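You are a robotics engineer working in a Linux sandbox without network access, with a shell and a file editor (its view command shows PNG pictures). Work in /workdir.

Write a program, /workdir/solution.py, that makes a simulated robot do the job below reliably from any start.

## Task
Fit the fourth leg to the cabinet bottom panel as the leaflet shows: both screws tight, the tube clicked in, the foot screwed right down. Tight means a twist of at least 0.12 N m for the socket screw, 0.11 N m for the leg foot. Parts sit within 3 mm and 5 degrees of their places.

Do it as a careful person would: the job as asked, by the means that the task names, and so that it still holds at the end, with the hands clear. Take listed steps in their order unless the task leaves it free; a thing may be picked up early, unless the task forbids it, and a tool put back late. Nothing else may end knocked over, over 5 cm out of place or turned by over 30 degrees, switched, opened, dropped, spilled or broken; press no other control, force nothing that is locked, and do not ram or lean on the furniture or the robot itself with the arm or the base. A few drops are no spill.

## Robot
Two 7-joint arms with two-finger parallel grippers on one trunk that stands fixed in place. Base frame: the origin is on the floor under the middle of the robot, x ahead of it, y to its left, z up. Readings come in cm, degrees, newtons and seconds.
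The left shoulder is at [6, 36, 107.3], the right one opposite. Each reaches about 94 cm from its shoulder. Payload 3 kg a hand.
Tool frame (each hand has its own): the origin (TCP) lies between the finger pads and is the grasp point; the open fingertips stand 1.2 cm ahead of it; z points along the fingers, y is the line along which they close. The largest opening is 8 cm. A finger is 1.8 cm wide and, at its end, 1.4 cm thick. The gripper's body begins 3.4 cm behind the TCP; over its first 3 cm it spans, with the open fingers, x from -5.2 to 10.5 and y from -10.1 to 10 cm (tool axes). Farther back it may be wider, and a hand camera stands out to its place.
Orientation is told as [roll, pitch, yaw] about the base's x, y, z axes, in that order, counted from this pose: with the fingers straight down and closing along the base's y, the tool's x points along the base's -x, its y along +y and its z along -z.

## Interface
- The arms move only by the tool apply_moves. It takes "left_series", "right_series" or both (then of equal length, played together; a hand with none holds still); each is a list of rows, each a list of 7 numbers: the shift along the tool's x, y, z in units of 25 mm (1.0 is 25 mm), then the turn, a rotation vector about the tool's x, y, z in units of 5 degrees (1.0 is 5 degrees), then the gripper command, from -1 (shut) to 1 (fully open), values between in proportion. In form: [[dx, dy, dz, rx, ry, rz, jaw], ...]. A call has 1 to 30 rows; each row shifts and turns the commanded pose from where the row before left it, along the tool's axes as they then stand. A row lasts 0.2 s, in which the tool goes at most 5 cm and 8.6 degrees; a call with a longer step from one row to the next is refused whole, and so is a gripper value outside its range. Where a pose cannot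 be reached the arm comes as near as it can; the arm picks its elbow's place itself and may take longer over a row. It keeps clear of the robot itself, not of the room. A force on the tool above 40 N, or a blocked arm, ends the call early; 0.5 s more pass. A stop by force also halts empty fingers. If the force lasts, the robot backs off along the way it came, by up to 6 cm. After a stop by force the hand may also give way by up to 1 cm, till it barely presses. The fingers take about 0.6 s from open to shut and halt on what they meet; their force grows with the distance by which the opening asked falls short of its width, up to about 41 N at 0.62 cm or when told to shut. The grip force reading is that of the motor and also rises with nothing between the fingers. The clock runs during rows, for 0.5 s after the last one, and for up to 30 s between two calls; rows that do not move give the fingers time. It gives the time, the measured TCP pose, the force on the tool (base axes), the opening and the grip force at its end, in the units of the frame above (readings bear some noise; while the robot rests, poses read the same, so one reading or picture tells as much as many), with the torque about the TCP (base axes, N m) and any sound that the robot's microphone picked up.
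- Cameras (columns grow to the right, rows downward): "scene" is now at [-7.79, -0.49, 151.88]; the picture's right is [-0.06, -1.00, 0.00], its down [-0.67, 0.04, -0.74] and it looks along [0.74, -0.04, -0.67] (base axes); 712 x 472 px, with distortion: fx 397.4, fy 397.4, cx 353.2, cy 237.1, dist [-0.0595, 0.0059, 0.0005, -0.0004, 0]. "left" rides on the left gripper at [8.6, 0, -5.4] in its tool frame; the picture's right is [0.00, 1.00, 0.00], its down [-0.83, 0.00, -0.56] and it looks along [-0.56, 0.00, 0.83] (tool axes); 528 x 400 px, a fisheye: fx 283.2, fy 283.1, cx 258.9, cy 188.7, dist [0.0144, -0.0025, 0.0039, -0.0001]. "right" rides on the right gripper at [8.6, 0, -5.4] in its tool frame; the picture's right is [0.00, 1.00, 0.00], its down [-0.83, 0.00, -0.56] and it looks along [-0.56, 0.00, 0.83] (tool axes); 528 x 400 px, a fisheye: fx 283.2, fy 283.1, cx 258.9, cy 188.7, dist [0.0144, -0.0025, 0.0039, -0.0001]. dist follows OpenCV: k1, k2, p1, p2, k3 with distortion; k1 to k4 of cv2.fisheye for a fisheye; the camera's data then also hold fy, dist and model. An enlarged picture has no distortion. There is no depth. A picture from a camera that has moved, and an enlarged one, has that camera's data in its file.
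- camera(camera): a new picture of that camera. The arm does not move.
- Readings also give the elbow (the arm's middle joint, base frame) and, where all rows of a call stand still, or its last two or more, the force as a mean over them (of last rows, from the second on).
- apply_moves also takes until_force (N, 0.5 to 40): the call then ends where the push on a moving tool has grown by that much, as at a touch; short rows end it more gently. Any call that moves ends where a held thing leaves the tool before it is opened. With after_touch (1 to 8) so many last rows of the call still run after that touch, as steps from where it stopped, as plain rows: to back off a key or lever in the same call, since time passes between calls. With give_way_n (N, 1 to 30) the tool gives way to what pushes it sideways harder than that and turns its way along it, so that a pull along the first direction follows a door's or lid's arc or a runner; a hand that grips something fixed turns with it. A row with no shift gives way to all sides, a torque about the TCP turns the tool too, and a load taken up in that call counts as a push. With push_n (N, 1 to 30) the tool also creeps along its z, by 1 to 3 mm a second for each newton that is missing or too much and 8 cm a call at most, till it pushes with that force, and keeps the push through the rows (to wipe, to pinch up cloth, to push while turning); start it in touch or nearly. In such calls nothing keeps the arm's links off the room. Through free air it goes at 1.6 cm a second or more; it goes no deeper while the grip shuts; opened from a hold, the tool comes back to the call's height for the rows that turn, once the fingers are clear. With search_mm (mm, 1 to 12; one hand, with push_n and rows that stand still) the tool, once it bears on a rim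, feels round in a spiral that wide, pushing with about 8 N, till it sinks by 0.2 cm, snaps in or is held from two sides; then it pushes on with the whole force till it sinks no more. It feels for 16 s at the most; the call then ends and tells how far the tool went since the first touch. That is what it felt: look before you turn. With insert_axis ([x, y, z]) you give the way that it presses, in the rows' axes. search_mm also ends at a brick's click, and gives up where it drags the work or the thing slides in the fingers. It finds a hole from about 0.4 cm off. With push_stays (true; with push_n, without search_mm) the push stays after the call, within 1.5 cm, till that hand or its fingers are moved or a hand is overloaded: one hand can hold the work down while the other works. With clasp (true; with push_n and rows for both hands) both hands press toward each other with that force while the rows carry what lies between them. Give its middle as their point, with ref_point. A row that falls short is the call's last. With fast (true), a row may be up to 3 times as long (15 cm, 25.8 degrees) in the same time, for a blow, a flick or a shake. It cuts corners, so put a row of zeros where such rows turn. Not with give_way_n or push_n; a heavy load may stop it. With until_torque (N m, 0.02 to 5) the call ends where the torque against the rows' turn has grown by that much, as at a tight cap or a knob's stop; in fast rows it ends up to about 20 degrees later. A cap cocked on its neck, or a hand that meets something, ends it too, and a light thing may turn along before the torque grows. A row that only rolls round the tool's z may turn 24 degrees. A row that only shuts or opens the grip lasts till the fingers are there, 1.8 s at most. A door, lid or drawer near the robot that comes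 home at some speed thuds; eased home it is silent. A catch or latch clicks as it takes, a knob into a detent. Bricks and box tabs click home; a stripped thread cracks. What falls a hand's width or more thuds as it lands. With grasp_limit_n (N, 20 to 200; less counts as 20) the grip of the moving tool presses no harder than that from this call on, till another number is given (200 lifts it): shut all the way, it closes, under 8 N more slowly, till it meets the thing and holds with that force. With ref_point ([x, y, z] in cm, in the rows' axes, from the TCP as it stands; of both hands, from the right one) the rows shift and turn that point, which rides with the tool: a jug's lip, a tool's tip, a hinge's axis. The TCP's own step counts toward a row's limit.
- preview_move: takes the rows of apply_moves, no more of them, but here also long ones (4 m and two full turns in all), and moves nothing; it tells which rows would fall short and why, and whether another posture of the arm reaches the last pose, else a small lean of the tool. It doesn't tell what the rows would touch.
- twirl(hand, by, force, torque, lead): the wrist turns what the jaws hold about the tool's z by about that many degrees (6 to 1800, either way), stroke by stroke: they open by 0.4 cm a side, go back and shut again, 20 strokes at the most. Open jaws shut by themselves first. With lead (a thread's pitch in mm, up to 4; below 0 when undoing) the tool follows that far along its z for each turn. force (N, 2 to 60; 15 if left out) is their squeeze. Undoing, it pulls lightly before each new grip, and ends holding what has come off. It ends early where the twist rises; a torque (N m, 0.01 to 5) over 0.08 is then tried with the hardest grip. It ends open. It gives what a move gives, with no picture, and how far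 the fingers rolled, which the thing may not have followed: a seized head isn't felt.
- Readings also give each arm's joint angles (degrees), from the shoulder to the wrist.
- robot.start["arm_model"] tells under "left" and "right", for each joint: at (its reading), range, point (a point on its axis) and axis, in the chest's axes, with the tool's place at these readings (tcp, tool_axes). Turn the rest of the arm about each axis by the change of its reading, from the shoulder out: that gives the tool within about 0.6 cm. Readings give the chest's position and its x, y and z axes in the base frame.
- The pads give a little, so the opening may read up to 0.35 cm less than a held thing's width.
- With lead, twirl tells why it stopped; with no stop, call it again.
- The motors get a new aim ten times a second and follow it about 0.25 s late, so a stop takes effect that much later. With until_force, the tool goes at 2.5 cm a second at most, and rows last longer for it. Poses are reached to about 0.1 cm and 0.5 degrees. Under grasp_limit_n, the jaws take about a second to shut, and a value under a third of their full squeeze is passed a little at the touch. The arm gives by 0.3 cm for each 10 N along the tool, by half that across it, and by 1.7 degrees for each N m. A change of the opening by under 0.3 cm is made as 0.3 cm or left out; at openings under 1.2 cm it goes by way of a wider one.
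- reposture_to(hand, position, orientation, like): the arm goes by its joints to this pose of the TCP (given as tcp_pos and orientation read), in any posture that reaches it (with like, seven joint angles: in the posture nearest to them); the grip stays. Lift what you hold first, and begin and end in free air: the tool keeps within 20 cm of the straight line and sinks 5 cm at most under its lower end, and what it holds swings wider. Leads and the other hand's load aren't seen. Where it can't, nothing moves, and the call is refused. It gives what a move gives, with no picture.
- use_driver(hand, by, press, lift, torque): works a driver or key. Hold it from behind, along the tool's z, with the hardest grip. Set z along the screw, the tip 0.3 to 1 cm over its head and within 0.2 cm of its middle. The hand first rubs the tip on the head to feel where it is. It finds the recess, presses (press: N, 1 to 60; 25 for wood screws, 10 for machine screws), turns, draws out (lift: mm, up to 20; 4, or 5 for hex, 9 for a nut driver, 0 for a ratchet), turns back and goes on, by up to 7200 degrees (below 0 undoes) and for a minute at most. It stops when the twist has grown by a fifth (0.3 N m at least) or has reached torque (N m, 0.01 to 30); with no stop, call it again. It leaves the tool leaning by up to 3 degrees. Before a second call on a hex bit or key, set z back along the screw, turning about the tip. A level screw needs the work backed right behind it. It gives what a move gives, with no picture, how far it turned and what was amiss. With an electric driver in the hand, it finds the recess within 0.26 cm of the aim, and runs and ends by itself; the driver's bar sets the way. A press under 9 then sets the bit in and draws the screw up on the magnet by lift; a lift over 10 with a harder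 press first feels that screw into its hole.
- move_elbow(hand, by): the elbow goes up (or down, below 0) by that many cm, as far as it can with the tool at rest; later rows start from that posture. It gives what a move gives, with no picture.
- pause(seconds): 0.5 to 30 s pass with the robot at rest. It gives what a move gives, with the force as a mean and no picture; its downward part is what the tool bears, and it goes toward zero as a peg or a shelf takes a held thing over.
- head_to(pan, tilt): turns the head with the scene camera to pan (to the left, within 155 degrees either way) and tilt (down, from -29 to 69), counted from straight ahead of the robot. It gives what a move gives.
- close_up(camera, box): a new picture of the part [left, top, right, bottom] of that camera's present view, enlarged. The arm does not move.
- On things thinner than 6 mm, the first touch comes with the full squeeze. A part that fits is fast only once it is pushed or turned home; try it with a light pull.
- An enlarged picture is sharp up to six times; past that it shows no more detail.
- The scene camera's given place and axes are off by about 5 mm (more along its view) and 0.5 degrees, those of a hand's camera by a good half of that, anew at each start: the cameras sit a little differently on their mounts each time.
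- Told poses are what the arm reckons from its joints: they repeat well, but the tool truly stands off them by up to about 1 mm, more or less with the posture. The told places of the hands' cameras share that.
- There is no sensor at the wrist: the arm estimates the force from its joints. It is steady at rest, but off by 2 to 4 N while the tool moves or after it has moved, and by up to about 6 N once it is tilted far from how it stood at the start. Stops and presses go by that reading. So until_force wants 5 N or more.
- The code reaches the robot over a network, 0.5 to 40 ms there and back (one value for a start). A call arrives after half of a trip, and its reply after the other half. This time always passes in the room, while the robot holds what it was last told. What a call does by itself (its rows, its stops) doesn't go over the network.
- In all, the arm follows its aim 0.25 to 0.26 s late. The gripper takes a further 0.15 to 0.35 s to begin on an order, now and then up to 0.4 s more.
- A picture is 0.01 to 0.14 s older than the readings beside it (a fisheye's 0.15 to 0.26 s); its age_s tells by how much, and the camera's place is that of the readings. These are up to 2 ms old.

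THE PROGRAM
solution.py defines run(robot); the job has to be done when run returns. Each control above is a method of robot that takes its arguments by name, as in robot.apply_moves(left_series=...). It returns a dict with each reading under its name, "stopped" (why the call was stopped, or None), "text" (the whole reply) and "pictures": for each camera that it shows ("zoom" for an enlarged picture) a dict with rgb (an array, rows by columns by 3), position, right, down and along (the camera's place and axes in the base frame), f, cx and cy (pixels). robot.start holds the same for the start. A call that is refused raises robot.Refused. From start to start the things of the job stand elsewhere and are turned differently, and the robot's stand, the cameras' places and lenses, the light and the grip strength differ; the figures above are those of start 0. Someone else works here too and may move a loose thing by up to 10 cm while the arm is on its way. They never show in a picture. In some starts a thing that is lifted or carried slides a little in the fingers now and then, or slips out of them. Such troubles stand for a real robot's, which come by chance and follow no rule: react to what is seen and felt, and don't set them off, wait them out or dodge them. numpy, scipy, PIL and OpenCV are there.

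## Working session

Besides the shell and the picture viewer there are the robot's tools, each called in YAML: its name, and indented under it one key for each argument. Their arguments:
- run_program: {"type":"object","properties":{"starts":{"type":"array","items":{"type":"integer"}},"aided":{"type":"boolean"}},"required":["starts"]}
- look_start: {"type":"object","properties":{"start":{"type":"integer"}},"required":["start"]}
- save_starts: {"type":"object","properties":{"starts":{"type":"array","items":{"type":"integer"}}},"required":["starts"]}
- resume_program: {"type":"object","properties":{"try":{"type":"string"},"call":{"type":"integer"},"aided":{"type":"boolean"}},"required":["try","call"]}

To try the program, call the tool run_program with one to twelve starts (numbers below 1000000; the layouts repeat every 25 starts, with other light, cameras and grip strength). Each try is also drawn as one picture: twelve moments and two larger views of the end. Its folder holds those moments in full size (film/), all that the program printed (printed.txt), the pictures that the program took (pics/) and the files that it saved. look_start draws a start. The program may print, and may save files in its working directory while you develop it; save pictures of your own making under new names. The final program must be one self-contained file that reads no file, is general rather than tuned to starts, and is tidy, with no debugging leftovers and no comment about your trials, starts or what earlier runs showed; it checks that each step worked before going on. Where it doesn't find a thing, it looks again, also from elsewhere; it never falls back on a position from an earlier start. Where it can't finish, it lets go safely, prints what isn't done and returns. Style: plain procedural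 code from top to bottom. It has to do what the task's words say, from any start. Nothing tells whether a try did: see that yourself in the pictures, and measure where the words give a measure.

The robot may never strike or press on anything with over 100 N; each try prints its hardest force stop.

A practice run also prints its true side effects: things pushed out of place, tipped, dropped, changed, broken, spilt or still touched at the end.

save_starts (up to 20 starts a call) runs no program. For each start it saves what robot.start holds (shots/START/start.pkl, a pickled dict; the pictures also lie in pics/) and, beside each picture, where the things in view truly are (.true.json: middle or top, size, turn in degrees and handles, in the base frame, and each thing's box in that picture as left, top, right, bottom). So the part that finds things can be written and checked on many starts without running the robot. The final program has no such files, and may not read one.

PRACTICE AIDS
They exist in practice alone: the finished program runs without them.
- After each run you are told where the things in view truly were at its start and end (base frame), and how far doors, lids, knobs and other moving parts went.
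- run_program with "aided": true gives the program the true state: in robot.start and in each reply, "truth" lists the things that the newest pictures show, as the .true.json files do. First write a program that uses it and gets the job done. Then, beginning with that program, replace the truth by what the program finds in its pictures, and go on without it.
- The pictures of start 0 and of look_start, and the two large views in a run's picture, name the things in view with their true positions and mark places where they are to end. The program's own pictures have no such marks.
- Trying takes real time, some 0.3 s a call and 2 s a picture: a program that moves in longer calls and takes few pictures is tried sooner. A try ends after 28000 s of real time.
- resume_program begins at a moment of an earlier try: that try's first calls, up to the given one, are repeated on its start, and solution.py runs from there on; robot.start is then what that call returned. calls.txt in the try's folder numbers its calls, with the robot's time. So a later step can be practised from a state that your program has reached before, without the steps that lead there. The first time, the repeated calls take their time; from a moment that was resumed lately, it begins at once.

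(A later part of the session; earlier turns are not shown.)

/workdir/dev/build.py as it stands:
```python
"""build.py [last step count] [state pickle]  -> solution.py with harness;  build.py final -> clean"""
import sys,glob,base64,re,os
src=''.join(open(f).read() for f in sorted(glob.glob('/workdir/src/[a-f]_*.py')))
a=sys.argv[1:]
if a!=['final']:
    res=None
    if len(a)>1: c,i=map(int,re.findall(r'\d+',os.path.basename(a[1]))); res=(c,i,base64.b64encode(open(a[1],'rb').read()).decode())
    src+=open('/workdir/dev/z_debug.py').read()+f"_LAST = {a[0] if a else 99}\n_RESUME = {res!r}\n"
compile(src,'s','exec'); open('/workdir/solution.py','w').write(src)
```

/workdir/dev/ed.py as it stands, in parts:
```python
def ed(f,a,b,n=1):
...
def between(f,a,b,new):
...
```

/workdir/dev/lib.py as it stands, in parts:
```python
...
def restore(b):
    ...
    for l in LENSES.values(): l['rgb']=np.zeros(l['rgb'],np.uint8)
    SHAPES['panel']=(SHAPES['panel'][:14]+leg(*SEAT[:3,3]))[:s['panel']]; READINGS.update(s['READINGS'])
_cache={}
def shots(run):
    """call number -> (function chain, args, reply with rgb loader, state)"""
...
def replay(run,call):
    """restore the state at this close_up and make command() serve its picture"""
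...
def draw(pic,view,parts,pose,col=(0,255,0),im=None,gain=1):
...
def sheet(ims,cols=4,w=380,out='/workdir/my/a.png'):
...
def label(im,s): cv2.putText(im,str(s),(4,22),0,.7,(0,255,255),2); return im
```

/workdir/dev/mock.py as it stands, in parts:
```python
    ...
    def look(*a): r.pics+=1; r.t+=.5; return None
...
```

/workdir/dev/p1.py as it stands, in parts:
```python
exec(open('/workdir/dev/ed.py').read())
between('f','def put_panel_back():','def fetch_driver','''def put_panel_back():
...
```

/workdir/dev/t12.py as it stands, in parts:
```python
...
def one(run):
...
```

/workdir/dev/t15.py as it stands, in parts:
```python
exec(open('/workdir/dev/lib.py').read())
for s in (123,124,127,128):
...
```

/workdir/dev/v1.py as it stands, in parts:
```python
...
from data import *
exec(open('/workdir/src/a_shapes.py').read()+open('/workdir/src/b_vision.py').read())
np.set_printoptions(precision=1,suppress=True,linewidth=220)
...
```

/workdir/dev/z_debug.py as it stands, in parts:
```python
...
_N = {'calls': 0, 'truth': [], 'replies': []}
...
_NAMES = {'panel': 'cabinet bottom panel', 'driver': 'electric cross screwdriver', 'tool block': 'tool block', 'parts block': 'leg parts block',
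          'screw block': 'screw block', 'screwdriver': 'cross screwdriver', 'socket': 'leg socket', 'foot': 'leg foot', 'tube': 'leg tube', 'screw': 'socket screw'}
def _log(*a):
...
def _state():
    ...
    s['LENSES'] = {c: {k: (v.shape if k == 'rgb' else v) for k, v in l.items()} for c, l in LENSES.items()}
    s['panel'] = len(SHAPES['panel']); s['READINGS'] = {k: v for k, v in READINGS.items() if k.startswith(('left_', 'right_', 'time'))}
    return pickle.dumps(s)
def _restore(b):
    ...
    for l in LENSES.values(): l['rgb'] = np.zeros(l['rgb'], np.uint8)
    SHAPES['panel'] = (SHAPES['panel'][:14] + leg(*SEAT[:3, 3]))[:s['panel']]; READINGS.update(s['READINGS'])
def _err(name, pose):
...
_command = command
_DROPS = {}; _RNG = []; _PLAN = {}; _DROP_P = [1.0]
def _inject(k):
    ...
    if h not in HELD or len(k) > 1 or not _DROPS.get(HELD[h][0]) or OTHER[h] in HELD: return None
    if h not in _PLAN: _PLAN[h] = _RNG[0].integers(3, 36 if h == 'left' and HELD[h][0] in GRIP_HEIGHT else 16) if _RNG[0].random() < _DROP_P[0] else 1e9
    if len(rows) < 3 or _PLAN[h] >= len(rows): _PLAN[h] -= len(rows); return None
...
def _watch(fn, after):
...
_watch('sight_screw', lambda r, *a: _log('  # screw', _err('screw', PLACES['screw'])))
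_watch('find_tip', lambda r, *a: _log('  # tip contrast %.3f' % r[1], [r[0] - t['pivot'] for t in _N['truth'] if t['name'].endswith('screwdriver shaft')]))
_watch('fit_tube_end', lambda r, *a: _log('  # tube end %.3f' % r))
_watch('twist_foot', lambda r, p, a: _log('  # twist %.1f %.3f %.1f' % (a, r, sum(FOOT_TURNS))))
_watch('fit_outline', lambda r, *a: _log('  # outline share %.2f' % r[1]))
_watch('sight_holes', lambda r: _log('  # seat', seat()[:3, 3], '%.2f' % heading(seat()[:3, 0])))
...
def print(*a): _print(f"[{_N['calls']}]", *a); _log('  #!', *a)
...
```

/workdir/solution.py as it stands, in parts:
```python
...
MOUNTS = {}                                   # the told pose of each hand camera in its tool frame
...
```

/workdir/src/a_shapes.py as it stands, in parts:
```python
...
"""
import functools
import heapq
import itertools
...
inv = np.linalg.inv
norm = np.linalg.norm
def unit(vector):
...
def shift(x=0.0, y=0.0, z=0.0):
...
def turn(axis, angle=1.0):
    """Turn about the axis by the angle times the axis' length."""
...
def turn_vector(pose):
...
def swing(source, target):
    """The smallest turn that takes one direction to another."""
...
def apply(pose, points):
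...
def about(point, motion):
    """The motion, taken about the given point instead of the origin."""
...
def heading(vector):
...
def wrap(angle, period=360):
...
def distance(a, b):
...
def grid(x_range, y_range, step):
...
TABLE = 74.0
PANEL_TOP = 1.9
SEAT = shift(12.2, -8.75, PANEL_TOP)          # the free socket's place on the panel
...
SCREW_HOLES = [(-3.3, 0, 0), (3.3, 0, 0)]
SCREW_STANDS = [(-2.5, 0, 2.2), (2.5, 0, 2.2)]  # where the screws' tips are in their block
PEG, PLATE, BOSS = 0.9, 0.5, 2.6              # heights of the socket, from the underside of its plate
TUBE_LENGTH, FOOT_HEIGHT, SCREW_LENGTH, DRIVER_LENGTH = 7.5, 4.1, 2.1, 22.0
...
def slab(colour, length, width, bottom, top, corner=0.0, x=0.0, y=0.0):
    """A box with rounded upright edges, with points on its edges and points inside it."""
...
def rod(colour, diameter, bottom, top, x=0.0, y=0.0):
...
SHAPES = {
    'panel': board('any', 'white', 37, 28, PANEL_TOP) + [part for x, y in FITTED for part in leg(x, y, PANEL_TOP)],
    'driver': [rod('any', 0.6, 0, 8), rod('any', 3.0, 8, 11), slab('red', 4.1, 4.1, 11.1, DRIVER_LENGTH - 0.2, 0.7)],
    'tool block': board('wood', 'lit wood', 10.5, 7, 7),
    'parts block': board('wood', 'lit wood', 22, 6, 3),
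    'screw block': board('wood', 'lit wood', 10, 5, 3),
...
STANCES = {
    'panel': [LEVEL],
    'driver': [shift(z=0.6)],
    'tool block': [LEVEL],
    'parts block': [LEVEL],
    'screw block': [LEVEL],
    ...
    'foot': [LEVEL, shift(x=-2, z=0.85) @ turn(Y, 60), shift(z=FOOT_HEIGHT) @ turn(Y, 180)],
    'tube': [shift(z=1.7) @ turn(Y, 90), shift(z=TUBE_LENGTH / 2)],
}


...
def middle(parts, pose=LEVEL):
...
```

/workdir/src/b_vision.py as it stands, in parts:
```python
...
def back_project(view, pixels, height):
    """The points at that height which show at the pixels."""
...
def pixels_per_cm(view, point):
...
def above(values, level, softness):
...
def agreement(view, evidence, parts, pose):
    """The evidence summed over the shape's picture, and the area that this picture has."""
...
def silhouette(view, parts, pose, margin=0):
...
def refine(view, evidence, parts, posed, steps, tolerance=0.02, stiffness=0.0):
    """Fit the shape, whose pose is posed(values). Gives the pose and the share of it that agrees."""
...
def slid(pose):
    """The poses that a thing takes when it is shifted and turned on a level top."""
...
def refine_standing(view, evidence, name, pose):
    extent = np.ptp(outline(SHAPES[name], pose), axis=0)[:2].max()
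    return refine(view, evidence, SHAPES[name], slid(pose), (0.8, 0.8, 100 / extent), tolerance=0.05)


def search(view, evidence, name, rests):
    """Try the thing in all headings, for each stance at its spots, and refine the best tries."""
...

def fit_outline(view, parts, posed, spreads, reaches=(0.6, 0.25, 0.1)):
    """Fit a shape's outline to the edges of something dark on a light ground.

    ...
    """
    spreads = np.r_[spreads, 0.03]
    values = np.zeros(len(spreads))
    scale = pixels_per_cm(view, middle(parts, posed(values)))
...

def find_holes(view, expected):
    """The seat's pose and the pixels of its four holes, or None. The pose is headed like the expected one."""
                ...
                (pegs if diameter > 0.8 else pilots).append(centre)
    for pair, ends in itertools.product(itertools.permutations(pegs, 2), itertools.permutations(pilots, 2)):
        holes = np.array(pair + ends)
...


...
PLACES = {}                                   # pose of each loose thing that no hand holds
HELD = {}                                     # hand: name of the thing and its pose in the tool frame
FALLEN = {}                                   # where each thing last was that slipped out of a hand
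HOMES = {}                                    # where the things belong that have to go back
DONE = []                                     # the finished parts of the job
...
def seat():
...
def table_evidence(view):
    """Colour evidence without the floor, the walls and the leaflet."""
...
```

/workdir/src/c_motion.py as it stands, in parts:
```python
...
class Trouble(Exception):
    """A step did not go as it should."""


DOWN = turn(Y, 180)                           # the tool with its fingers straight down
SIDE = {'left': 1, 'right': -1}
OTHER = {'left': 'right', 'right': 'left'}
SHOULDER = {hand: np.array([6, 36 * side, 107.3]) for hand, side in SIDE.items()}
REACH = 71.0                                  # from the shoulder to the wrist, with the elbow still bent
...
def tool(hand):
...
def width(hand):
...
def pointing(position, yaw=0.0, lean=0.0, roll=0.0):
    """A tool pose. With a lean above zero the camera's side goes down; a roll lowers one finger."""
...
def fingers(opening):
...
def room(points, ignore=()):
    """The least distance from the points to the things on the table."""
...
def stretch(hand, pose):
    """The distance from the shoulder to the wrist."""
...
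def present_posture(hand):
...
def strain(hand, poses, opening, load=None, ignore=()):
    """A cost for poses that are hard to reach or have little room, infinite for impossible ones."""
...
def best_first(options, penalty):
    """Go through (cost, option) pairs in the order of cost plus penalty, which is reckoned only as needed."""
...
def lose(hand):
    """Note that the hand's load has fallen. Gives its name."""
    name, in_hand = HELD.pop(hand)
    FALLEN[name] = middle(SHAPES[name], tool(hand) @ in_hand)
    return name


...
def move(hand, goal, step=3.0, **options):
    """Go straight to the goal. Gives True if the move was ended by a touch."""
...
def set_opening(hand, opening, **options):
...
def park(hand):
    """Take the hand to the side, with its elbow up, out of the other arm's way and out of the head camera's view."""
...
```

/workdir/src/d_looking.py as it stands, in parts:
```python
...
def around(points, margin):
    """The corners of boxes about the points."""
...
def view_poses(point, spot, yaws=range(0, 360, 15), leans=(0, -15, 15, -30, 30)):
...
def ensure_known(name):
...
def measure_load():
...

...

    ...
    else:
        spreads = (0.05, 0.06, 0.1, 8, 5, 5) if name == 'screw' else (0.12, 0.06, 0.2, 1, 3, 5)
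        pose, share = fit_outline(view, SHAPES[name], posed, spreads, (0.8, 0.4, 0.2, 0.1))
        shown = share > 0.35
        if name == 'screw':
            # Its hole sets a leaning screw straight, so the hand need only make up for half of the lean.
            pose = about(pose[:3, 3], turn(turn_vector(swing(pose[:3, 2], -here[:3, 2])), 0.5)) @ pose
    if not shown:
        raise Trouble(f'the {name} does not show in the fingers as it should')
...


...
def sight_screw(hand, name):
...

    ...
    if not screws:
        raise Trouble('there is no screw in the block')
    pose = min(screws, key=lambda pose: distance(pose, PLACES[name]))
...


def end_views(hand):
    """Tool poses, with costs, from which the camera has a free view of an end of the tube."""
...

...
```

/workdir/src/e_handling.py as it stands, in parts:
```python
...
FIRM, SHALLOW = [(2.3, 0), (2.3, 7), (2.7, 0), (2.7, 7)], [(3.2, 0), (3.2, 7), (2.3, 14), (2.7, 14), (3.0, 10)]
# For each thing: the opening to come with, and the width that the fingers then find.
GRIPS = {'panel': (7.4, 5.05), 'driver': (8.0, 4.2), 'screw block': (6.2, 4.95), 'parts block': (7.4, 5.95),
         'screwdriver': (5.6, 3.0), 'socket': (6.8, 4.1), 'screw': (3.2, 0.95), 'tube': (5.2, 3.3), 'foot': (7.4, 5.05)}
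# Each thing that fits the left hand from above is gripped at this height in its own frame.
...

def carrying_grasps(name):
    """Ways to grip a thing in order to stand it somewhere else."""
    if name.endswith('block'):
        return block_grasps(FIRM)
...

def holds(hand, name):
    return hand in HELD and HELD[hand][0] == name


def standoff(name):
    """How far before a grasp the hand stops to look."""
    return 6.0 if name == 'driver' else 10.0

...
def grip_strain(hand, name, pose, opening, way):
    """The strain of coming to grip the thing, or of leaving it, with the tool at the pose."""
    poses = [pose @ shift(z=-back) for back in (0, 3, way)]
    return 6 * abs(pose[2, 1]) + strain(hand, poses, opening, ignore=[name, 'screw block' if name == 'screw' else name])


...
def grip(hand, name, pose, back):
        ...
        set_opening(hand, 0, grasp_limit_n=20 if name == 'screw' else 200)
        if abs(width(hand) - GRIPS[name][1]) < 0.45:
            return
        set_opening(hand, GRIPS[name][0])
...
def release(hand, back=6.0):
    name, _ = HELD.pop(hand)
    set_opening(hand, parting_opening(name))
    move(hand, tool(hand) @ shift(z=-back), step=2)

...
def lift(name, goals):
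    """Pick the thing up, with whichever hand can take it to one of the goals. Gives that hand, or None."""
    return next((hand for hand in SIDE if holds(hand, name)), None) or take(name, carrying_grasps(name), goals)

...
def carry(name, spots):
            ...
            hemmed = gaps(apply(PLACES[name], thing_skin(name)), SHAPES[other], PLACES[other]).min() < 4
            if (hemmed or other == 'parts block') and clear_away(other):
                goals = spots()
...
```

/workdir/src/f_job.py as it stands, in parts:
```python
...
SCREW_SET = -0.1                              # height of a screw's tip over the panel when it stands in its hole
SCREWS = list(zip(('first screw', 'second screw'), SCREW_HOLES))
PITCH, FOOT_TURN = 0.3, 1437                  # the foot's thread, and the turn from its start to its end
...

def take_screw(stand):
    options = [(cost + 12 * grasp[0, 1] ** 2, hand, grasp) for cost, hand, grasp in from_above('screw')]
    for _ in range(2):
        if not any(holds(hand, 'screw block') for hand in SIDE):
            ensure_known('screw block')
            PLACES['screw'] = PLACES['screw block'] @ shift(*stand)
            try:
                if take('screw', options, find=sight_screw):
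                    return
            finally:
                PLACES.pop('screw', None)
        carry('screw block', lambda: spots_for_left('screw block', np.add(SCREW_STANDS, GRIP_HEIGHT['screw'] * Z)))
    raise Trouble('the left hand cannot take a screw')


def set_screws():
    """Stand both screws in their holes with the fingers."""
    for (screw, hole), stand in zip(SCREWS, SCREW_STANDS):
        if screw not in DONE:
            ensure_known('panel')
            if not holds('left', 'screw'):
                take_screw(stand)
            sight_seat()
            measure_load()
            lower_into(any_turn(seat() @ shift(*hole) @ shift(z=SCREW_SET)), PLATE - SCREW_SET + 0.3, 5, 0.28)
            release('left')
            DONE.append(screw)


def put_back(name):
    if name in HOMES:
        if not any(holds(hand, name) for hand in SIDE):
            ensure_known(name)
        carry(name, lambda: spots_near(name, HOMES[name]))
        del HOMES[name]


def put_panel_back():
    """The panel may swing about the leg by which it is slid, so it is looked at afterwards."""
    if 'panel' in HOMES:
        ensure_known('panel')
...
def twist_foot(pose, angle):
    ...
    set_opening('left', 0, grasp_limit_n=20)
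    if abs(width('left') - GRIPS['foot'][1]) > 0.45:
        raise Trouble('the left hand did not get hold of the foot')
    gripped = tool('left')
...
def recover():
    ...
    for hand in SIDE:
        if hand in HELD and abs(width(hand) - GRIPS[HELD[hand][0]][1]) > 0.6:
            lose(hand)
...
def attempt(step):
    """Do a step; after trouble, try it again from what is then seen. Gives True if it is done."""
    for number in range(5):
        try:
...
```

```bash
cd /workdir && cat dev/ed.py && python3 - <<'E'
exec(open('/workdir/dev/ed.py').read())
# shapes
ed('a', """    'tube': [shift(z=1.7) @ turn(Y, 90), shift(z=TUBE_LENGTH / 2)],
""", """    'tube': [shift(z=1.7) @ turn(Y, 90), shift(z=TUBE_LENGTH / 2)],
    'screw': [shift(x=-1.17, z=0.24) @ turn(Y, 80)],
""")
# vision
ed('b', "return refine(view, evidence, SHAPES[name], slid(pose), (0.8, 0.8, 100 / extent), tolerance=0.05)",
 "step = min(0.8, extent / 8)\n    return refine(view, evidence, SHAPES[name], slid(pose), (step, step, 125 * step / extent), tolerance=0.05)")
between('b', 'def find_holes(view, expected):', '    for pair, ends in', '''def round_spots(view, point):
    """The middles and diameters of the round dark spots on the light, level top that the point lies on."""
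    size = int(1.8 * pixels_per_cm(view, point)) | 1
    white = cv2.morphologyEx(view['grey'], cv2.MORPH_CLOSE, np.ones((size, size), np.uint8))
    dark = (view['grey'] < 0.65 * white) & (white > 0.4 * white.max()) & ~view['hidden']
    spots = []
    for contour in cv2.findContours(dark.astype(np.uint8), cv2.RETR_LIST, cv2.CHAIN_APPROX_NONE)[0]:
        rim = back_project(view, contour[:, 0], point[2])
        moments = cv2.moments(rim[:, :2].astype(np.float32))
        diameter = 2 * np.sqrt(moments['m00'] / np.pi)
        if 0.35 < diameter < 1.35:
            centre = np.array([moments['m10'] / moments['m00'], moments['m01'] / moments['m00'], point[2]])
            if norm(rim - centre, axis=1).max() < 0.65 * diameter:
                spots.append((centre, diameter))
    return spots


def find_holes(view, expected):
    """The seat's pose and the pixels of its four holes, or None. The pose is headed like the expected one."""
    spots = round_spots(view, expected[:3, 3])
    pegs, pilots = ([centre for centre, diameter in spots if (diameter > 0.8) == wide] for wide in (True, False))
''')
ed('b', "FALLEN = {}                                   # where each thing last was that slipped out of a hand",
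        "FALLEN = []                                   # the points where a screw has left the hand")
s=open('/workdir/src/b_vision.py').read()
s=s.rstrip('\n')+'''


def steel_evidence(view):
    """How much each pixel speaks for a loose screw: it is neither table nor wood nor panel, nor any known thing."""
    evidence = table_evidence(view)
    steel = np.minimum.reduce([evidence['steel'], -evidence['table'], np.maximum(evidence['grey'], evidence['white'])])
    panel, scale = PLACES['panel'], view['f'] / (view['pose'][2, 3] - TABLE)
    top = silhouette(view, [slab('any', 36, 27, PANEL_TOP, PANEL_TOP)], panel) & ~view['hidden']
    if top.sum() > 4 * scale ** 2:
        shade = np.percentile(view['light'][top], 80) - view['light']
        steel = np.minimum(np.where(top, -above(shade, 1.15, 0.12), steel), above(shade, 0.42, 0.1))
    covered = view['hidden'].copy()
    for name, pose in PLACES.items():
        parts = [part for part in SHAPES[name] if part['corner'] and part['half'][0] == part['half'][1]]
        if parts and name != 'screw':
            covered |= silhouette(view, parts, pose, int(0.15 * scale))
    return steel * ~covered, scale


def spot_screw(view, spots=()):
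    """The pose of a lying screw that the picture shows, or None. It may be expected at certain spots."""
    steel, scale = steel_evidence(view)
    size = int(0.28 * scale) | 1
    blobs = cv2.morphologyEx((steel > 0).astype(np.uint8), cv2.MORPH_OPEN, np.ones((size, size), np.uint8))
    spots = list(spots)
    for contour in cv2.findContours(blobs, cv2.RETR_LIST, cv2.CHAIN_APPROX_NONE)[0]:
        for height in TABLE + np.array([3, PANEL_TOP + PLATE, PANEL_TOP, 0]):
            rim = back_project(view, contour[:, 0], height + 0.4) - 0.4 * Z
            if room(rim.mean(0, keepdims=True) - 0.1 * Z, ['screw']) < 0:
                break
        if 0.65 < cv2.minEnclosingCircle(rim[:, :2].astype(np.float32))[1] < 1.6:
            spots.append(rim.mean(0))
    fits = [search(view, {'steel': steel}, 'screw', [(STANCES['screw'][0], spot[None])]) for spot in spots]
    pose, share = max(fits, key=lambda fit: fit[1], default=(None, 0))
    return pose if share > 0.5 else None


'''
open('/workdir/src/b_vision.py','w').write(s)
# motion
ed('c', '''    FALLEN[name] = middle(SHAPES[name], tool(hand) @ in_hand)
''', '''    if name == 'screw':
        FALLEN.append(middle(SHAPES[name], tool(hand) @ in_hand))
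''')
ed('c', '''    """A step did not go as it should."""
''', '''    """A step did not go as it should."""


class BlockEmpty(Trouble):
    """No screw stands in the screw block."""
''')
# looking
ed('d', """        spreads = (0.05, 0.06, 0.1, 8, 5, 5) if name == 'screw'""", """        spreads = (0.05, 0.06, 0.1, 15, 5, 5) if name == 'screw'""")
between('d', "            # Its hole sets a leaning screw straight", "    if not shown:", """            # Its hole sets a slightly leaning screw straight, so the hand need not make up for all of the lean.
            lean = turn_vector(swing(pose[:3, 2], (here @ in_hand)[:3, 2]))
            pose = about(pose[:3, 3], turn(unit(lean), min(norm(lean) / 2, 2.5))) @ pose
""")
ed('d', "raise Trouble('there is no screw in the block')", "raise BlockEmpty('there is no screw in the block')")
ed('d', '''def end_views(hand):''', '''def find_fallen_screw():
    """Look down from all sides where a screw has left the hand or may have been knocked over, then farther off."""
    PLACES.pop('screw', None)
    park('right')
    points = FALLEN[:-4:-1] + [PLACES['screw block'][:3, 3]]
    stations = [(point, yaw) for yaw in (-120, 60, -30, 150) for point in points]
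    stations += [(points[0] + (x, y, 0), -90) for x, y in ((0, 22), (0, -22), (-16, 10), (-16, -10), (12, 10), (12, -10))]
    for point, yaw in stations:
        point = np.array([*point[:2], TABLE])
        with contextlib.suppress(Trouble):
            go_to_any('left', view_poses(point, (0, 0, 20), range(yaw - 45, yaw + 46, 15), (0, 15, -15)))
        pose = spot_screw(look('left', around(point, [15, 15, 0])))
        if pose is not None:
            PLACES['screw'] = pose
            FALLEN.append(pose[:3, 3])
            return
    raise Trouble('a screw is not to be found')


def sight_fallen_screw(hand, name):
    """Correct the lying screw's pose, unless something hides it from where the hand is."""
    spot = (PLACES[name] @ inv(STANCES[name][0]))[:3, 3]
    pose = spot_screw(look(hand, around(spot, [4, 4, 0])), [spot])
    if pose is not None:
        PLACES[name] = pose


def sight_stand(stand):
    """Look past the left hand's load at a hole of the screw block. Gives the pose of a screw that stands in it."""
    mouth = apply(PLACES['screw block'], (*stand[:2], 3))
    go_to_any('left', view_poses(mouth, (6, 0, 9), leans=(0, 15)))
    spots = [centre for centre, _ in round_spots(look('left', around(mouth, [2, 2, 0])), mouth) if norm(centre - mouth) < 1.5]
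    if not spots:
        raise Trouble('the screw block is not where it was')
    return shift(*spots[0][:2], TABLE + stand[2])


def end_views(hand):''')
ed('a', "import functools\n", "import contextlib\nimport functools\n")
# handling
ed('e', "# For each thing: the opening to come with, and the width that the fingers then find.", "# For each thing: the opening to come with, and the widths that the fingers may then find.")
ed('e', "'screw': (3.2, 0.95), 'tube': (5.2, 3.3), 'foot': (7.4, 5.05)}", "'screw': (3.1, 0.95, 2.05), 'tube': (5.2, 3.3),\n         'foot': (7.4, 5.05)}")
ed('e', '''def carrying_grasps(name):
    """Ways to grip a thing in order to stand it somewhere else."""
''', '''def pinches(hands, ways):
    """Ways to pinch a lying screw with the very fingertips: across its head, or at a greater yaw by its two ends."""
    options = []
    for yaw, lean in ways:
        by_ends = abs(wrap(yaw, 180)) > 45
        pose = pointing((-0.14 if by_ends else 0.58, 0, 0.55), yaw, lean) @ shift(-lean / 150, 0, -0.85)
        options += [(4 * by_ends + abs(wrap(yaw, 90)) / 10, hand, inv(STANCES['screw'][0]) @ pose) for hand in hands]
    return options


def carrying_grasps(name):
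    """Ways to grip a thing in order to stand it somewhere else."""
    if name == 'screw':
        return pinches(SIDE, itertools.product(ALL_ROUND, (0, 20, -20, -40)))
''')
ed('e', '''def standoff(name):''', '''def width_fits(hand, name):
    return any(abs(width(hand) - size) < 0.45 for size in GRIPS[name][1:])


def standoff(name):''')
ed('e', """    poses = [pose @ shift(z=-back) for back in (0, 3, way)]
    return 6 * abs(pose[2, 1]) + strain(hand, poses, opening, ignore=[name, 'screw block' if name == 'screw' else name])
""", """    # At a screw, the fingertips are meant to come close to the ground.
    poses = [shift(z=0.6 * (name == 'screw')) @ pose @ shift(z=-back) for back in (0, 3, way)]
    return 6 * abs(pose[2, 1]) + strain(hand, poses, opening, ignore=[name])
""")
ed('e', "        if abs(width(hand) - GRIPS[name][1]) < 0.45:\n", "        if width_fits(hand, name):\n")
ed('e', "    set_opening(hand, parting_opening(name))\n", "    set_opening(hand, min(max(parting_opening(name), width(hand) + 0.8), 8))\n")
ed('e', "if (hemmed or other == 'parts block') and clear_away(other):", "if (hemmed or other == 'parts block' and name != 'screw') and clear_away(other):")
# job
between('f', 'def take_screw(stand):', 'def put_back(name):', '''def take_screw(stand):
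    """Take a screw out of its block. Gives False if there is none left in it."""
    options = [(cost + 12 * grasp[0, 1] ** 2, hand, grasp) for cost, hand, grasp in from_above('screw')]
    for _ in range(2):
        if not holder('screw block'):
            ensure_known('screw block')
            PLACES['screw'] = PLACES['screw block'] @ shift(*stand)
            try:
                if take('screw', options, find=sight_screw):
                    return True
            except BlockEmpty:
                return False
            finally:
                PLACES.pop('screw', None)
        carry('screw block', lambda: spots_for_left('screw block', np.add(SCREW_STANDS, GRIP_HEIGHT['screw'] * Z)))
    raise Trouble('the left hand cannot take a screw')


def stand_fallen_screw(stand):
    """Pinch a fallen screw aslant and stand it in its block again. If it is hemmed in, it is first laid in the open."""
    aslant = pinches(['left'], [(0, -43), (0, -38), (180, 22)])

    def open_spots():
        here = tool(holder('screw')) if holder('screw') else PLACES['screw']
        stance = STANCES['screw'][0]
        spots = [(0, PLACES['panel'] @ shift(*spot, PANEL_TOP) @ turn(Z, yaw) @ stance)
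                 for spot in grid((-8, 9), (-8, 9), 4) for yaw in range(0, 360, 45)]
        spots += [(cost + 3, spot) for cost, spot in free_spots('screw', range(0, 360, 45), lambda goal: 0, stance)]
        spots = [(cost + distance(spot, here) / 5, spot) for cost, spot in spots
                 if stretch('left', pointing(spot[:3, 3])) < REACH and room(around(spot[:3, 3] + Z, [3, 3, 0]), ['screw']) > 0.9]
        return list(itertools.islice(best_first(spots, lambda spot: next(ranked_grasps('screw', spot, aslant), [np.inf])[0]), 60))

    ensure_known('screw block')
    if not holder('screw'):
        find_fallen_screw()
    if holder('screw') or not take('screw', aslant, find=sight_fallen_screw):
        carry('screw', open_spots)
        if not take('screw', aslant, find=sight_fallen_screw):
            raise Trouble('the left hand cannot take the fallen screw')
    measure_load()
    lower_into(any_turn(sight_stand(stand)), 1.1, 5, 0.4)
    release('left')


def feel_screw(goal):
    """Feel whether a screw stands at the goal. One that has sunk in past the start of its thread is drawn up onto it."""
    pose = pointing(apply(goal, GRIP_HEIGHT['screw'] * Z), present_posture('left')[3])
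    for depth in (0, 0.62):
        set_opening('left', 2.2)
        move('left', shift(z=-depth) @ pose, step=0.3, until_force=8)
        set_opening('left', 0, grasp_limit_n=20)
        if found := width_fits('left', 'screw'):
            break
    if found and depth:
        move('left', shift(z=0.3) @ pose, step=0.08, until_force=5)
    set_opening('left', 2.2)
    move('left', shift(z=6) @ pose, step=2)
    return found


def set_screws():
    """Stand both screws in their holes with the fingers."""
    for (screw, hole), stand in zip(SCREWS, SCREW_STANDS):
        if screw in DONE:
            continue
        ensure_known('panel')
        while not (holds('left', 'screw') and HELD['left'][1][2, 2] < -0.9):
            if holder('screw') or not take_screw(stand):
                stand_fallen_screw(stand)
                if not take_screw(stand):
                    raise Trouble('the screw did not stay in its block')
        sight_seat()
        measure_load()
        goal = seat() @ shift(*hole) @ shift(z=SCREW_SET)
        try:
            lower_into(any_turn(goal), PLATE - SCREW_SET + 0.3, 5, 0.28)
            lose('left')
        except Trouble:
            # A screw that slips out right over its hole may be in it all the same.
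            if 'left' in HELD or distance(tool('left'), goal) > 4:
                raise
        if not feel_screw(goal):
            raise Trouble(f'the {screw} does not stand in its hole')
        FALLEN.pop()
        DONE.append(screw)
        SHAPES['panel'].append(rod('any', 1.1, PANEL_TOP, PANEL_TOP + SCREW_SET + SCREW_LENGTH, *apply(SEAT, hole)[:2]))


''')
ed('f', "        while not (holds('left', 'screw')", "        if not (holds('left', 'screw')")
ed('f', "        if not any(holds(hand, name) for hand in SIDE):\n", "        if not holder(name):\n")
ed('e', '''def holds(hand, name):
    return hand in HELD and HELD[hand][0] == name
''', '''def holds(hand, name):
    return hand in HELD and HELD[hand][0] == name


def holder(name):
    return next((hand for hand in SIDE if holds(hand, name)), None)
''')
ed('e', "    return next((hand for hand in SIDE if holds(hand, name)), None) or take(name, carrying_grasps(name), goals)",
 "    find = sight_fallen_screw if name == 'screw' else sight\n    return holder(name) or take(name, carrying_grasps(name), goals, find)")
ed('f', "    if abs(width('left') - GRIPS['foot'][1]) > 0.45:\n", "    if not width_fits('left', 'foot'):\n")
ed('f', "if hand in HELD and abs(width(hand) - GRIPS[HELD[hand][0]][1]) > 0.6:", "if hand in HELD and not width_fits(hand, HELD[hand][0]):")
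ed('f', "    for number in range(5):", "    for number in range(10):")
E
sed -i "s/s\['panel'\] = len(SHAPES\['panel'\]);/s['panel'] = SHAPES['panel'][14:];/; s/SHAPES\['panel'\] = (SHAPES\['panel'\]\[:14\] + leg(\*SEAT\[:3, 3\]))\[:s\['panel'\]\];/SHAPES['panel'] = (SHAPES['panel'][:14] + leg(*SEAT[:3, 3]))[:s['panel']] if isinstance(s['panel'], int) else SHAPES['panel'][:14] + s['panel'];/" dev/z_debug.py
sed -i "s/SHAPES\['panel'\]=(SHAPES\['panel'\]\[:14\]+leg(\*SEAT\[:3,3\]))\[:s\['panel'\]\];/SHAPES['panel']=(SHAPES['panel'][:14]+leg(*SEAT[:3,3]))[:s['panel']] if isinstance(s['panel'],int) else SHAPES['panel'][:14]+s['panel'];/" dev/lib.py
cat > dev/t16.py <<'E'
exec(open('/workdir/dev/lib.py').read())
import time
ims=[]
for s in (123,124,127,128):
    S=shots(f'035/{s}')
    cs=[c for c in S if S[c][0].strip()=='look']
    for c in cs:
        cam,pic,tr=replay(f'035/{s}',c)
        if cam=='scene': continue
        for (n,h) in (('first screw',SCREW_HOLES[0]),):
            if n in DONE: SHAPES['panel'].append(rod('any', 1.1, PANEL_TOP, PANEL_TOP + 2.0, *apply(SEAT, h)[:2]))
        view=look(cam,np.array([[70,0,74.]]))
        ts=[t for t in tr if t['name']=='socket screw' and t['tilt']>40]
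        t0=time.time(); p=spot_screw(view); dt=time.time()-t0
        st,_=steel_evidence(view)
        im=cv2.cvtColor(((st+1)*127).astype(np.uint8),cv2.COLOR_GRAY2BGR)
        if p is not None:
            m=middle(SHAPES['screw'],p); t=min(ts,key=lambda t:norm(m-t['centre']))
            print(s,c,m-t['centre'],'%.0f'%heading(p[:3,2]),t['yaw'],'share %.2f'%np.divide(*agreement(view,{'steel':st},SHAPES['screw'],p)),'%.1fs'%dt); draw(pic,view,SHAPES['screw'],p,im=im)
        else: print(s,c,None)
        ims.append(label(im,f'{s}/{c}'))
sheet(ims,4,300)
E
python3 dev/t16.py
```

```text
def ed(f,a,b,n=1):
    p=[x for x in __import__('glob').glob('/workdir/src/*.py') if x.split('/')[-1].startswith(f)][0] if '/' not in f else f
    s=open(p).read(); assert s.count(a)==n,(s.count(a),a); open(p,'w').write(s.replace(a,b))

def between(f,a,b,new):
    import glob
    p=glob.glob(f'/workdir/src/{f}_*.py')[0]; s=open(p).read(); i=s.index(a); j=s.index(b,i) if b else len(s)
    open(p,'w').write(s[:i]+new+s[j:])
123 129 [-0.17  0.23  0.02] -53 -110.0 share 0.73 0.2s
123 133 [-0.08 -0.01  0.02] -56 -110.0 share 0.71 0.2s
123 146 [-0.19  0.23  0.02] -53 -110.0 share 0.71 0.4s
123 150 None
124 120 [-0.11  0.05  0.02] -158 111.0 share 0.63 0.3s
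124 124 [-0.07  0.11  0.02] -159 111.0 share 0.64 0.2s
124 153 [-0.03  0.17  0.02] 60 115.0 share 0.61 0.6s
124 157 [-0.13  0.28  0.02] 52 115.0 share 0.53 0.3s
127 126 None
127 130 None
127 161 [-0.02  0.05  0.02] 170 83.0 share 0.72 0.3s
127 165 [0.06 0.08 0.02] 165 83.0 share 0.66 0.2s
128 121 [-0.32  0.41  0.02] -18 73.0 share 0.86 0.2s
128 125 [-0.21  0.26  0.02] -12 73.0 share 0.76 0.2s
128 138 [0.03 0.39 0.02] 167 73.0 share 0.89 0.2s
128 142 [-0.1   0.22  0.02] -11 73.0 share 0.69 0.3s
```

View /workdir/my/a.png

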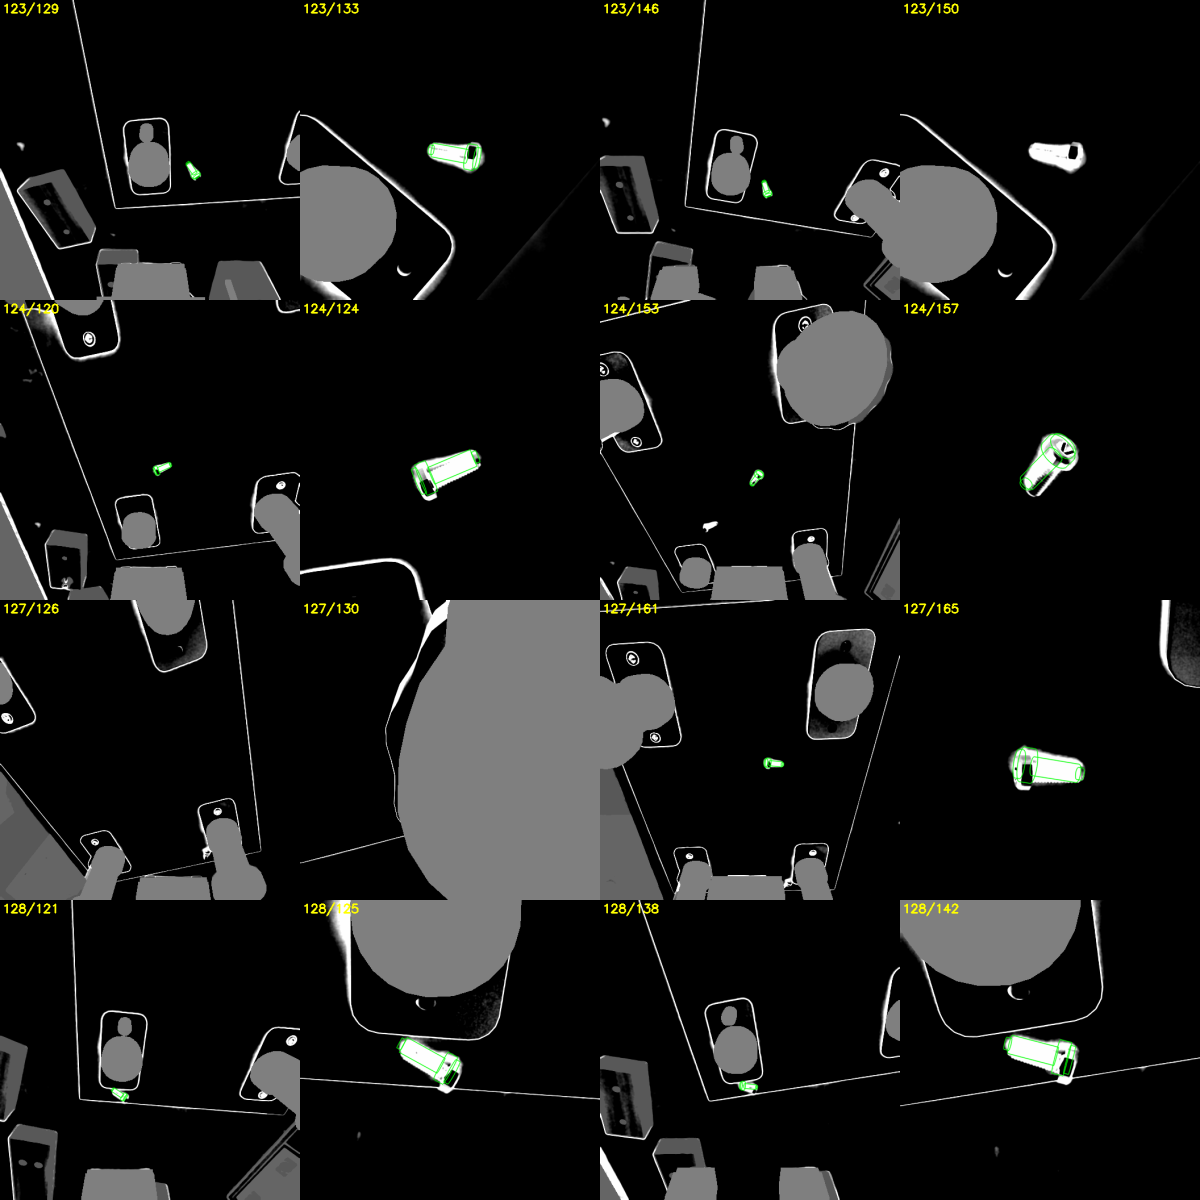

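```bash
cd /workdir && python3 - <<'E'
exec(open('/workdir/dev/ed.py').read())
between('b', 'def spot_screw(view, spots=()):', None, '''def spot_screw(view, spots=()):
    """The pose of a lying screw that the picture shows, or None. It may be expected at certain spots."""
    steel, scale = steel_evidence(view)
    for operation, size in ((cv2.MORPH_OPEN, 0.1), (cv2.MORPH_CLOSE, 0.45), (cv2.MORPH_OPEN, 0.35)):
        steel = cv2.morphologyEx(steel, operation, cv2.getStructuringElement(cv2.MORPH_ELLIPSE, (int(size * scale) | 1,) * 2))
    spots = list(spots)
    for contour in cv2.findContours((steel > 0).astype(np.uint8), cv2.RETR_LIST, cv2.CHAIN_APPROX_NONE)[0]:
        for height in TABLE + np.array([3, PANEL_TOP + PLATE, PANEL_TOP, 0]):
            rim = back_project(view, contour[:, 0], height + 0.4) - 0.4 * Z
            if room(rim.mean(0, keepdims=True) - 0.1 * Z, ['screw']) < 0:
                break
        if 0.7 < cv2.minEnclosingCircle(rim[:, :2].astype(np.float32))[1] < 1.7:
            spots.append(rim.mean(0))
    fits = [search(view, {'steel': steel}, 'screw', [(STANCES['screw'][0], spot[None])]) for spot in spots]
    pose, share = max(fits, key=lambda fit: fit[1], default=(None, 0))
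    if share < 0.6:
        return None
    blobs = dict(view, grey=cv2.GaussianBlur(-50 * steel, (0, 0), 0.04 * scale))
    ways_round = pose, about(middle(SHAPES['screw'], pose), turn(Z, 180)) @ pose
    fits = [fit_outline(blobs, SHAPES['screw'], slid(way), (0.3, 0.3, 15), (0.4, 0.25), 0.15) for way in ways_round]
    return max(fits, key=lambda fit: fit[1])[0]


''')
ed('b', "def fit_outline(view, parts, posed, spreads, reaches=(0.6, 0.25, 0.1)):", "def fit_outline(view, parts, posed, spreads, reaches, blur=0.03):")
ed('b', "    spreads = np.r_[spreads, 0.03]\n", "    spreads = np.r_[spreads, blur]\n")
E
sed -i 's/        st,_=steel_evidence(view)/        st,sc=steel_evidence(view)\n        for o,z in ((cv2.MORPH_OPEN, 0.1), (cv2.MORPH_CLOSE, 0.45), (cv2.MORPH_OPEN, 0.35)): st=cv2.morphologyEx(st,o,cv2.getStructuringElement(cv2.MORPH_ELLIPSE,(int(z*sc)|1,)*2))/' dev/t16.py
sed -i 's/^import time/import time\n_fo=fit_outline\ndef fit_outline(*a):\n    r=_fo(*a); print("   o %.2f"%r[1],end=""); return r/' dev/t16.py
python3 dev/t16.py
```

```text
   o 0.40   o 0.45123 129 [-0.02  0.41  0.02] 143 -110.0 share 0.10 0.3s
   o 0.54   o 0.30123 133 [-0.06 -0.04  0.02] -54 -110.0 share 0.87 0.3s
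   o 0.53   o 0.58123 146 [-0.02 -0.17  0.02] 141 -110.0 share 0.39 0.5s
   o 0.52   o 0.30123 150 [-0.06 -0.03  0.02] -53 -110.0 share 0.92 0.3s
   o 0.67   o 0.44124 120 [-0.2  -0.01  0.02] -156 111.0 share 0.76 0.4s
   o 0.52   o 0.32124 124 [-0.02  0.07  0.02] -158 111.0 share 0.92 0.3s
   o 0.71   o 0.44124 153 [-0.02  0.23  0.02] 59 115.0 share 0.90 0.7s
   o 0.60   o 0.38124 157 [-0.08  0.14  0.02] 59 115.0 share 0.88 0.5s
   o 0.00   o 0.00127 126 [0.12 0.45 0.02] 67 162.0 share 0.80 0.4s
127 130 None
   o 0.62   o 0.38127 161 [-0.1   0.04  0.02] 173 83.0 share 0.88 0.4s
   o 0.54   o 0.30127 165 [0.05 0.04 0.02] 173 83.0 share 0.96 0.4s
   o 0.53   o 0.36128 121 [-0.39  0.26  0.02] -17 73.0 share 0.89 0.3s
   o 0.48   o 0.42128 125 [-0.1   0.14  0.02] -15 73.0 share 0.74 0.4s
   o 0.50   o 0.28128 138 [-0.41  0.3   0.02] -12 73.0 share 0.86 0.3s
   o 0.65   o 0.44128 142 [-0.02  0.12  0.02] -15 73.0 share 0.75 0.3s
```

```bash
cd /workdir && python3 - <<'E'
exec(open('/workdir/dev/ed.py').read())
between('d', 'def find_fallen_screw():', 'def sight_stand(stand):', '''def sight_fallen_screw(hand, name):
    """Correct the lying screw's pose. Gives False if it does not show from where the hand is."""
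    spot = (PLACES[name] @ inv(STANCES[name][0]))[:3, 3]
    pose = spot_screw(look(hand, around(spot, [3.5, 3.5, 0])), [spot])
    if pose is not None:
        PLACES[name] = pose
    return pose is not None


def find_fallen_screw():
    """Look down from all sides where a screw has left the hand or may have been knocked over, then farther off."""
    park('right')
    points = FALLEN[:-4:-1] + [PLACES['screw block'][:3, 3]]
    stations = [(point, yaw) for yaw in (-120, 60, -30, 150) for point in points]
    stations += [(points[0] + (x, y, 0), -90) for x, y in ((0, 22), (0, -22), (-16, 10), (-16, -10), (12, 10), (12, -10))]
    for point, yaw in stations:
        PLACES.pop('screw', None)
        point = np.array([*point[:2], TABLE])
        with contextlib.suppress(Trouble):
            go_to_any('left', view_poses(point, (0, 0, 20), range(yaw - 45, yaw + 46, 15), (0, 15, -15)))
            pose = spot_screw(look('left', around(point, [15, 15, 0])))
            if pose is not None:
                point = middle(SHAPES['screw'], pose)
                options = [(cost + depth / 3 - 6 * min(room(np.linspace(point, (aim @ MOUNTS['left'])[:3, 3], 15)[2:]), 1.2), aim)
                           for depth in (9, 14) for cost, aim in view_poses(point, (3, 0, depth))]
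                go_to_any('left', options)
                PLACES['screw'] = pose
                if sight_fallen_screw('left', 'screw'):
                    return FALLEN.append(point)
    raise Trouble('a screw is not to be found')


''')
ed('/workdir/dev/z_debug.py', "_RNG[0].integers(3, 36 if h == 'left' and HELD[h][0] in GRIP_HEIGHT else 16)", "_RNG[0].integers(1, _DROP_ROWS[0] if h == 'left' and HELD[h][0] in GRIP_HEIGHT else 16)")
ed('/workdir/dev/z_debug.py', "_DROP_P = [1.0]", "_DROP_P = [1.0]; _DROP_ROWS = [22]")
ed('/workdir/dev/z_debug.py', "_watch('find_tip'", "_watch('spot_screw', lambda r, *a: _log('  # spot', r is not None and (r[:3, 3], heading(r[:3, 2]), _err('screw', r)), [(t['centre'], t['tilt']) for t in _N['truth'] if t['name'] == 'socket screw']))\n_watch('feel_screw', lambda r, *a: _log('  # felt', r))\n_watch('find_tip'")
E
python3 dev/build.py 5 && echo "_DROPS.update(screw=2); _DROP_P[0]=0.8" >> solution.py; cat dev/lg.sh
```

```text
#!/bin/bash
# lg.sh run [from call] [to call] : compact log
awk -v a=${2:-0} -v b=${3:-99999} '{ if ($1 ~ /^[0-9]+$/) n=$1; if (n>=a && n<=b) print }' $1/log.txt | grep -v "settle>move" | sed -e 's/the commanded pose.*//; s/stopped in row/row/; s/ (\(left\|right\) hand)//; s/the force on the tool changed by as much as was asked/TOUCH/; s/  */ /g; s/\([0-9]\) t\([0-9]*\) [a-z_>]*>\([a-z_]*>[a-z_]*>[a-z_]*\)/\1 t\2 \3/' | cut -c1-${W:-170}
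```

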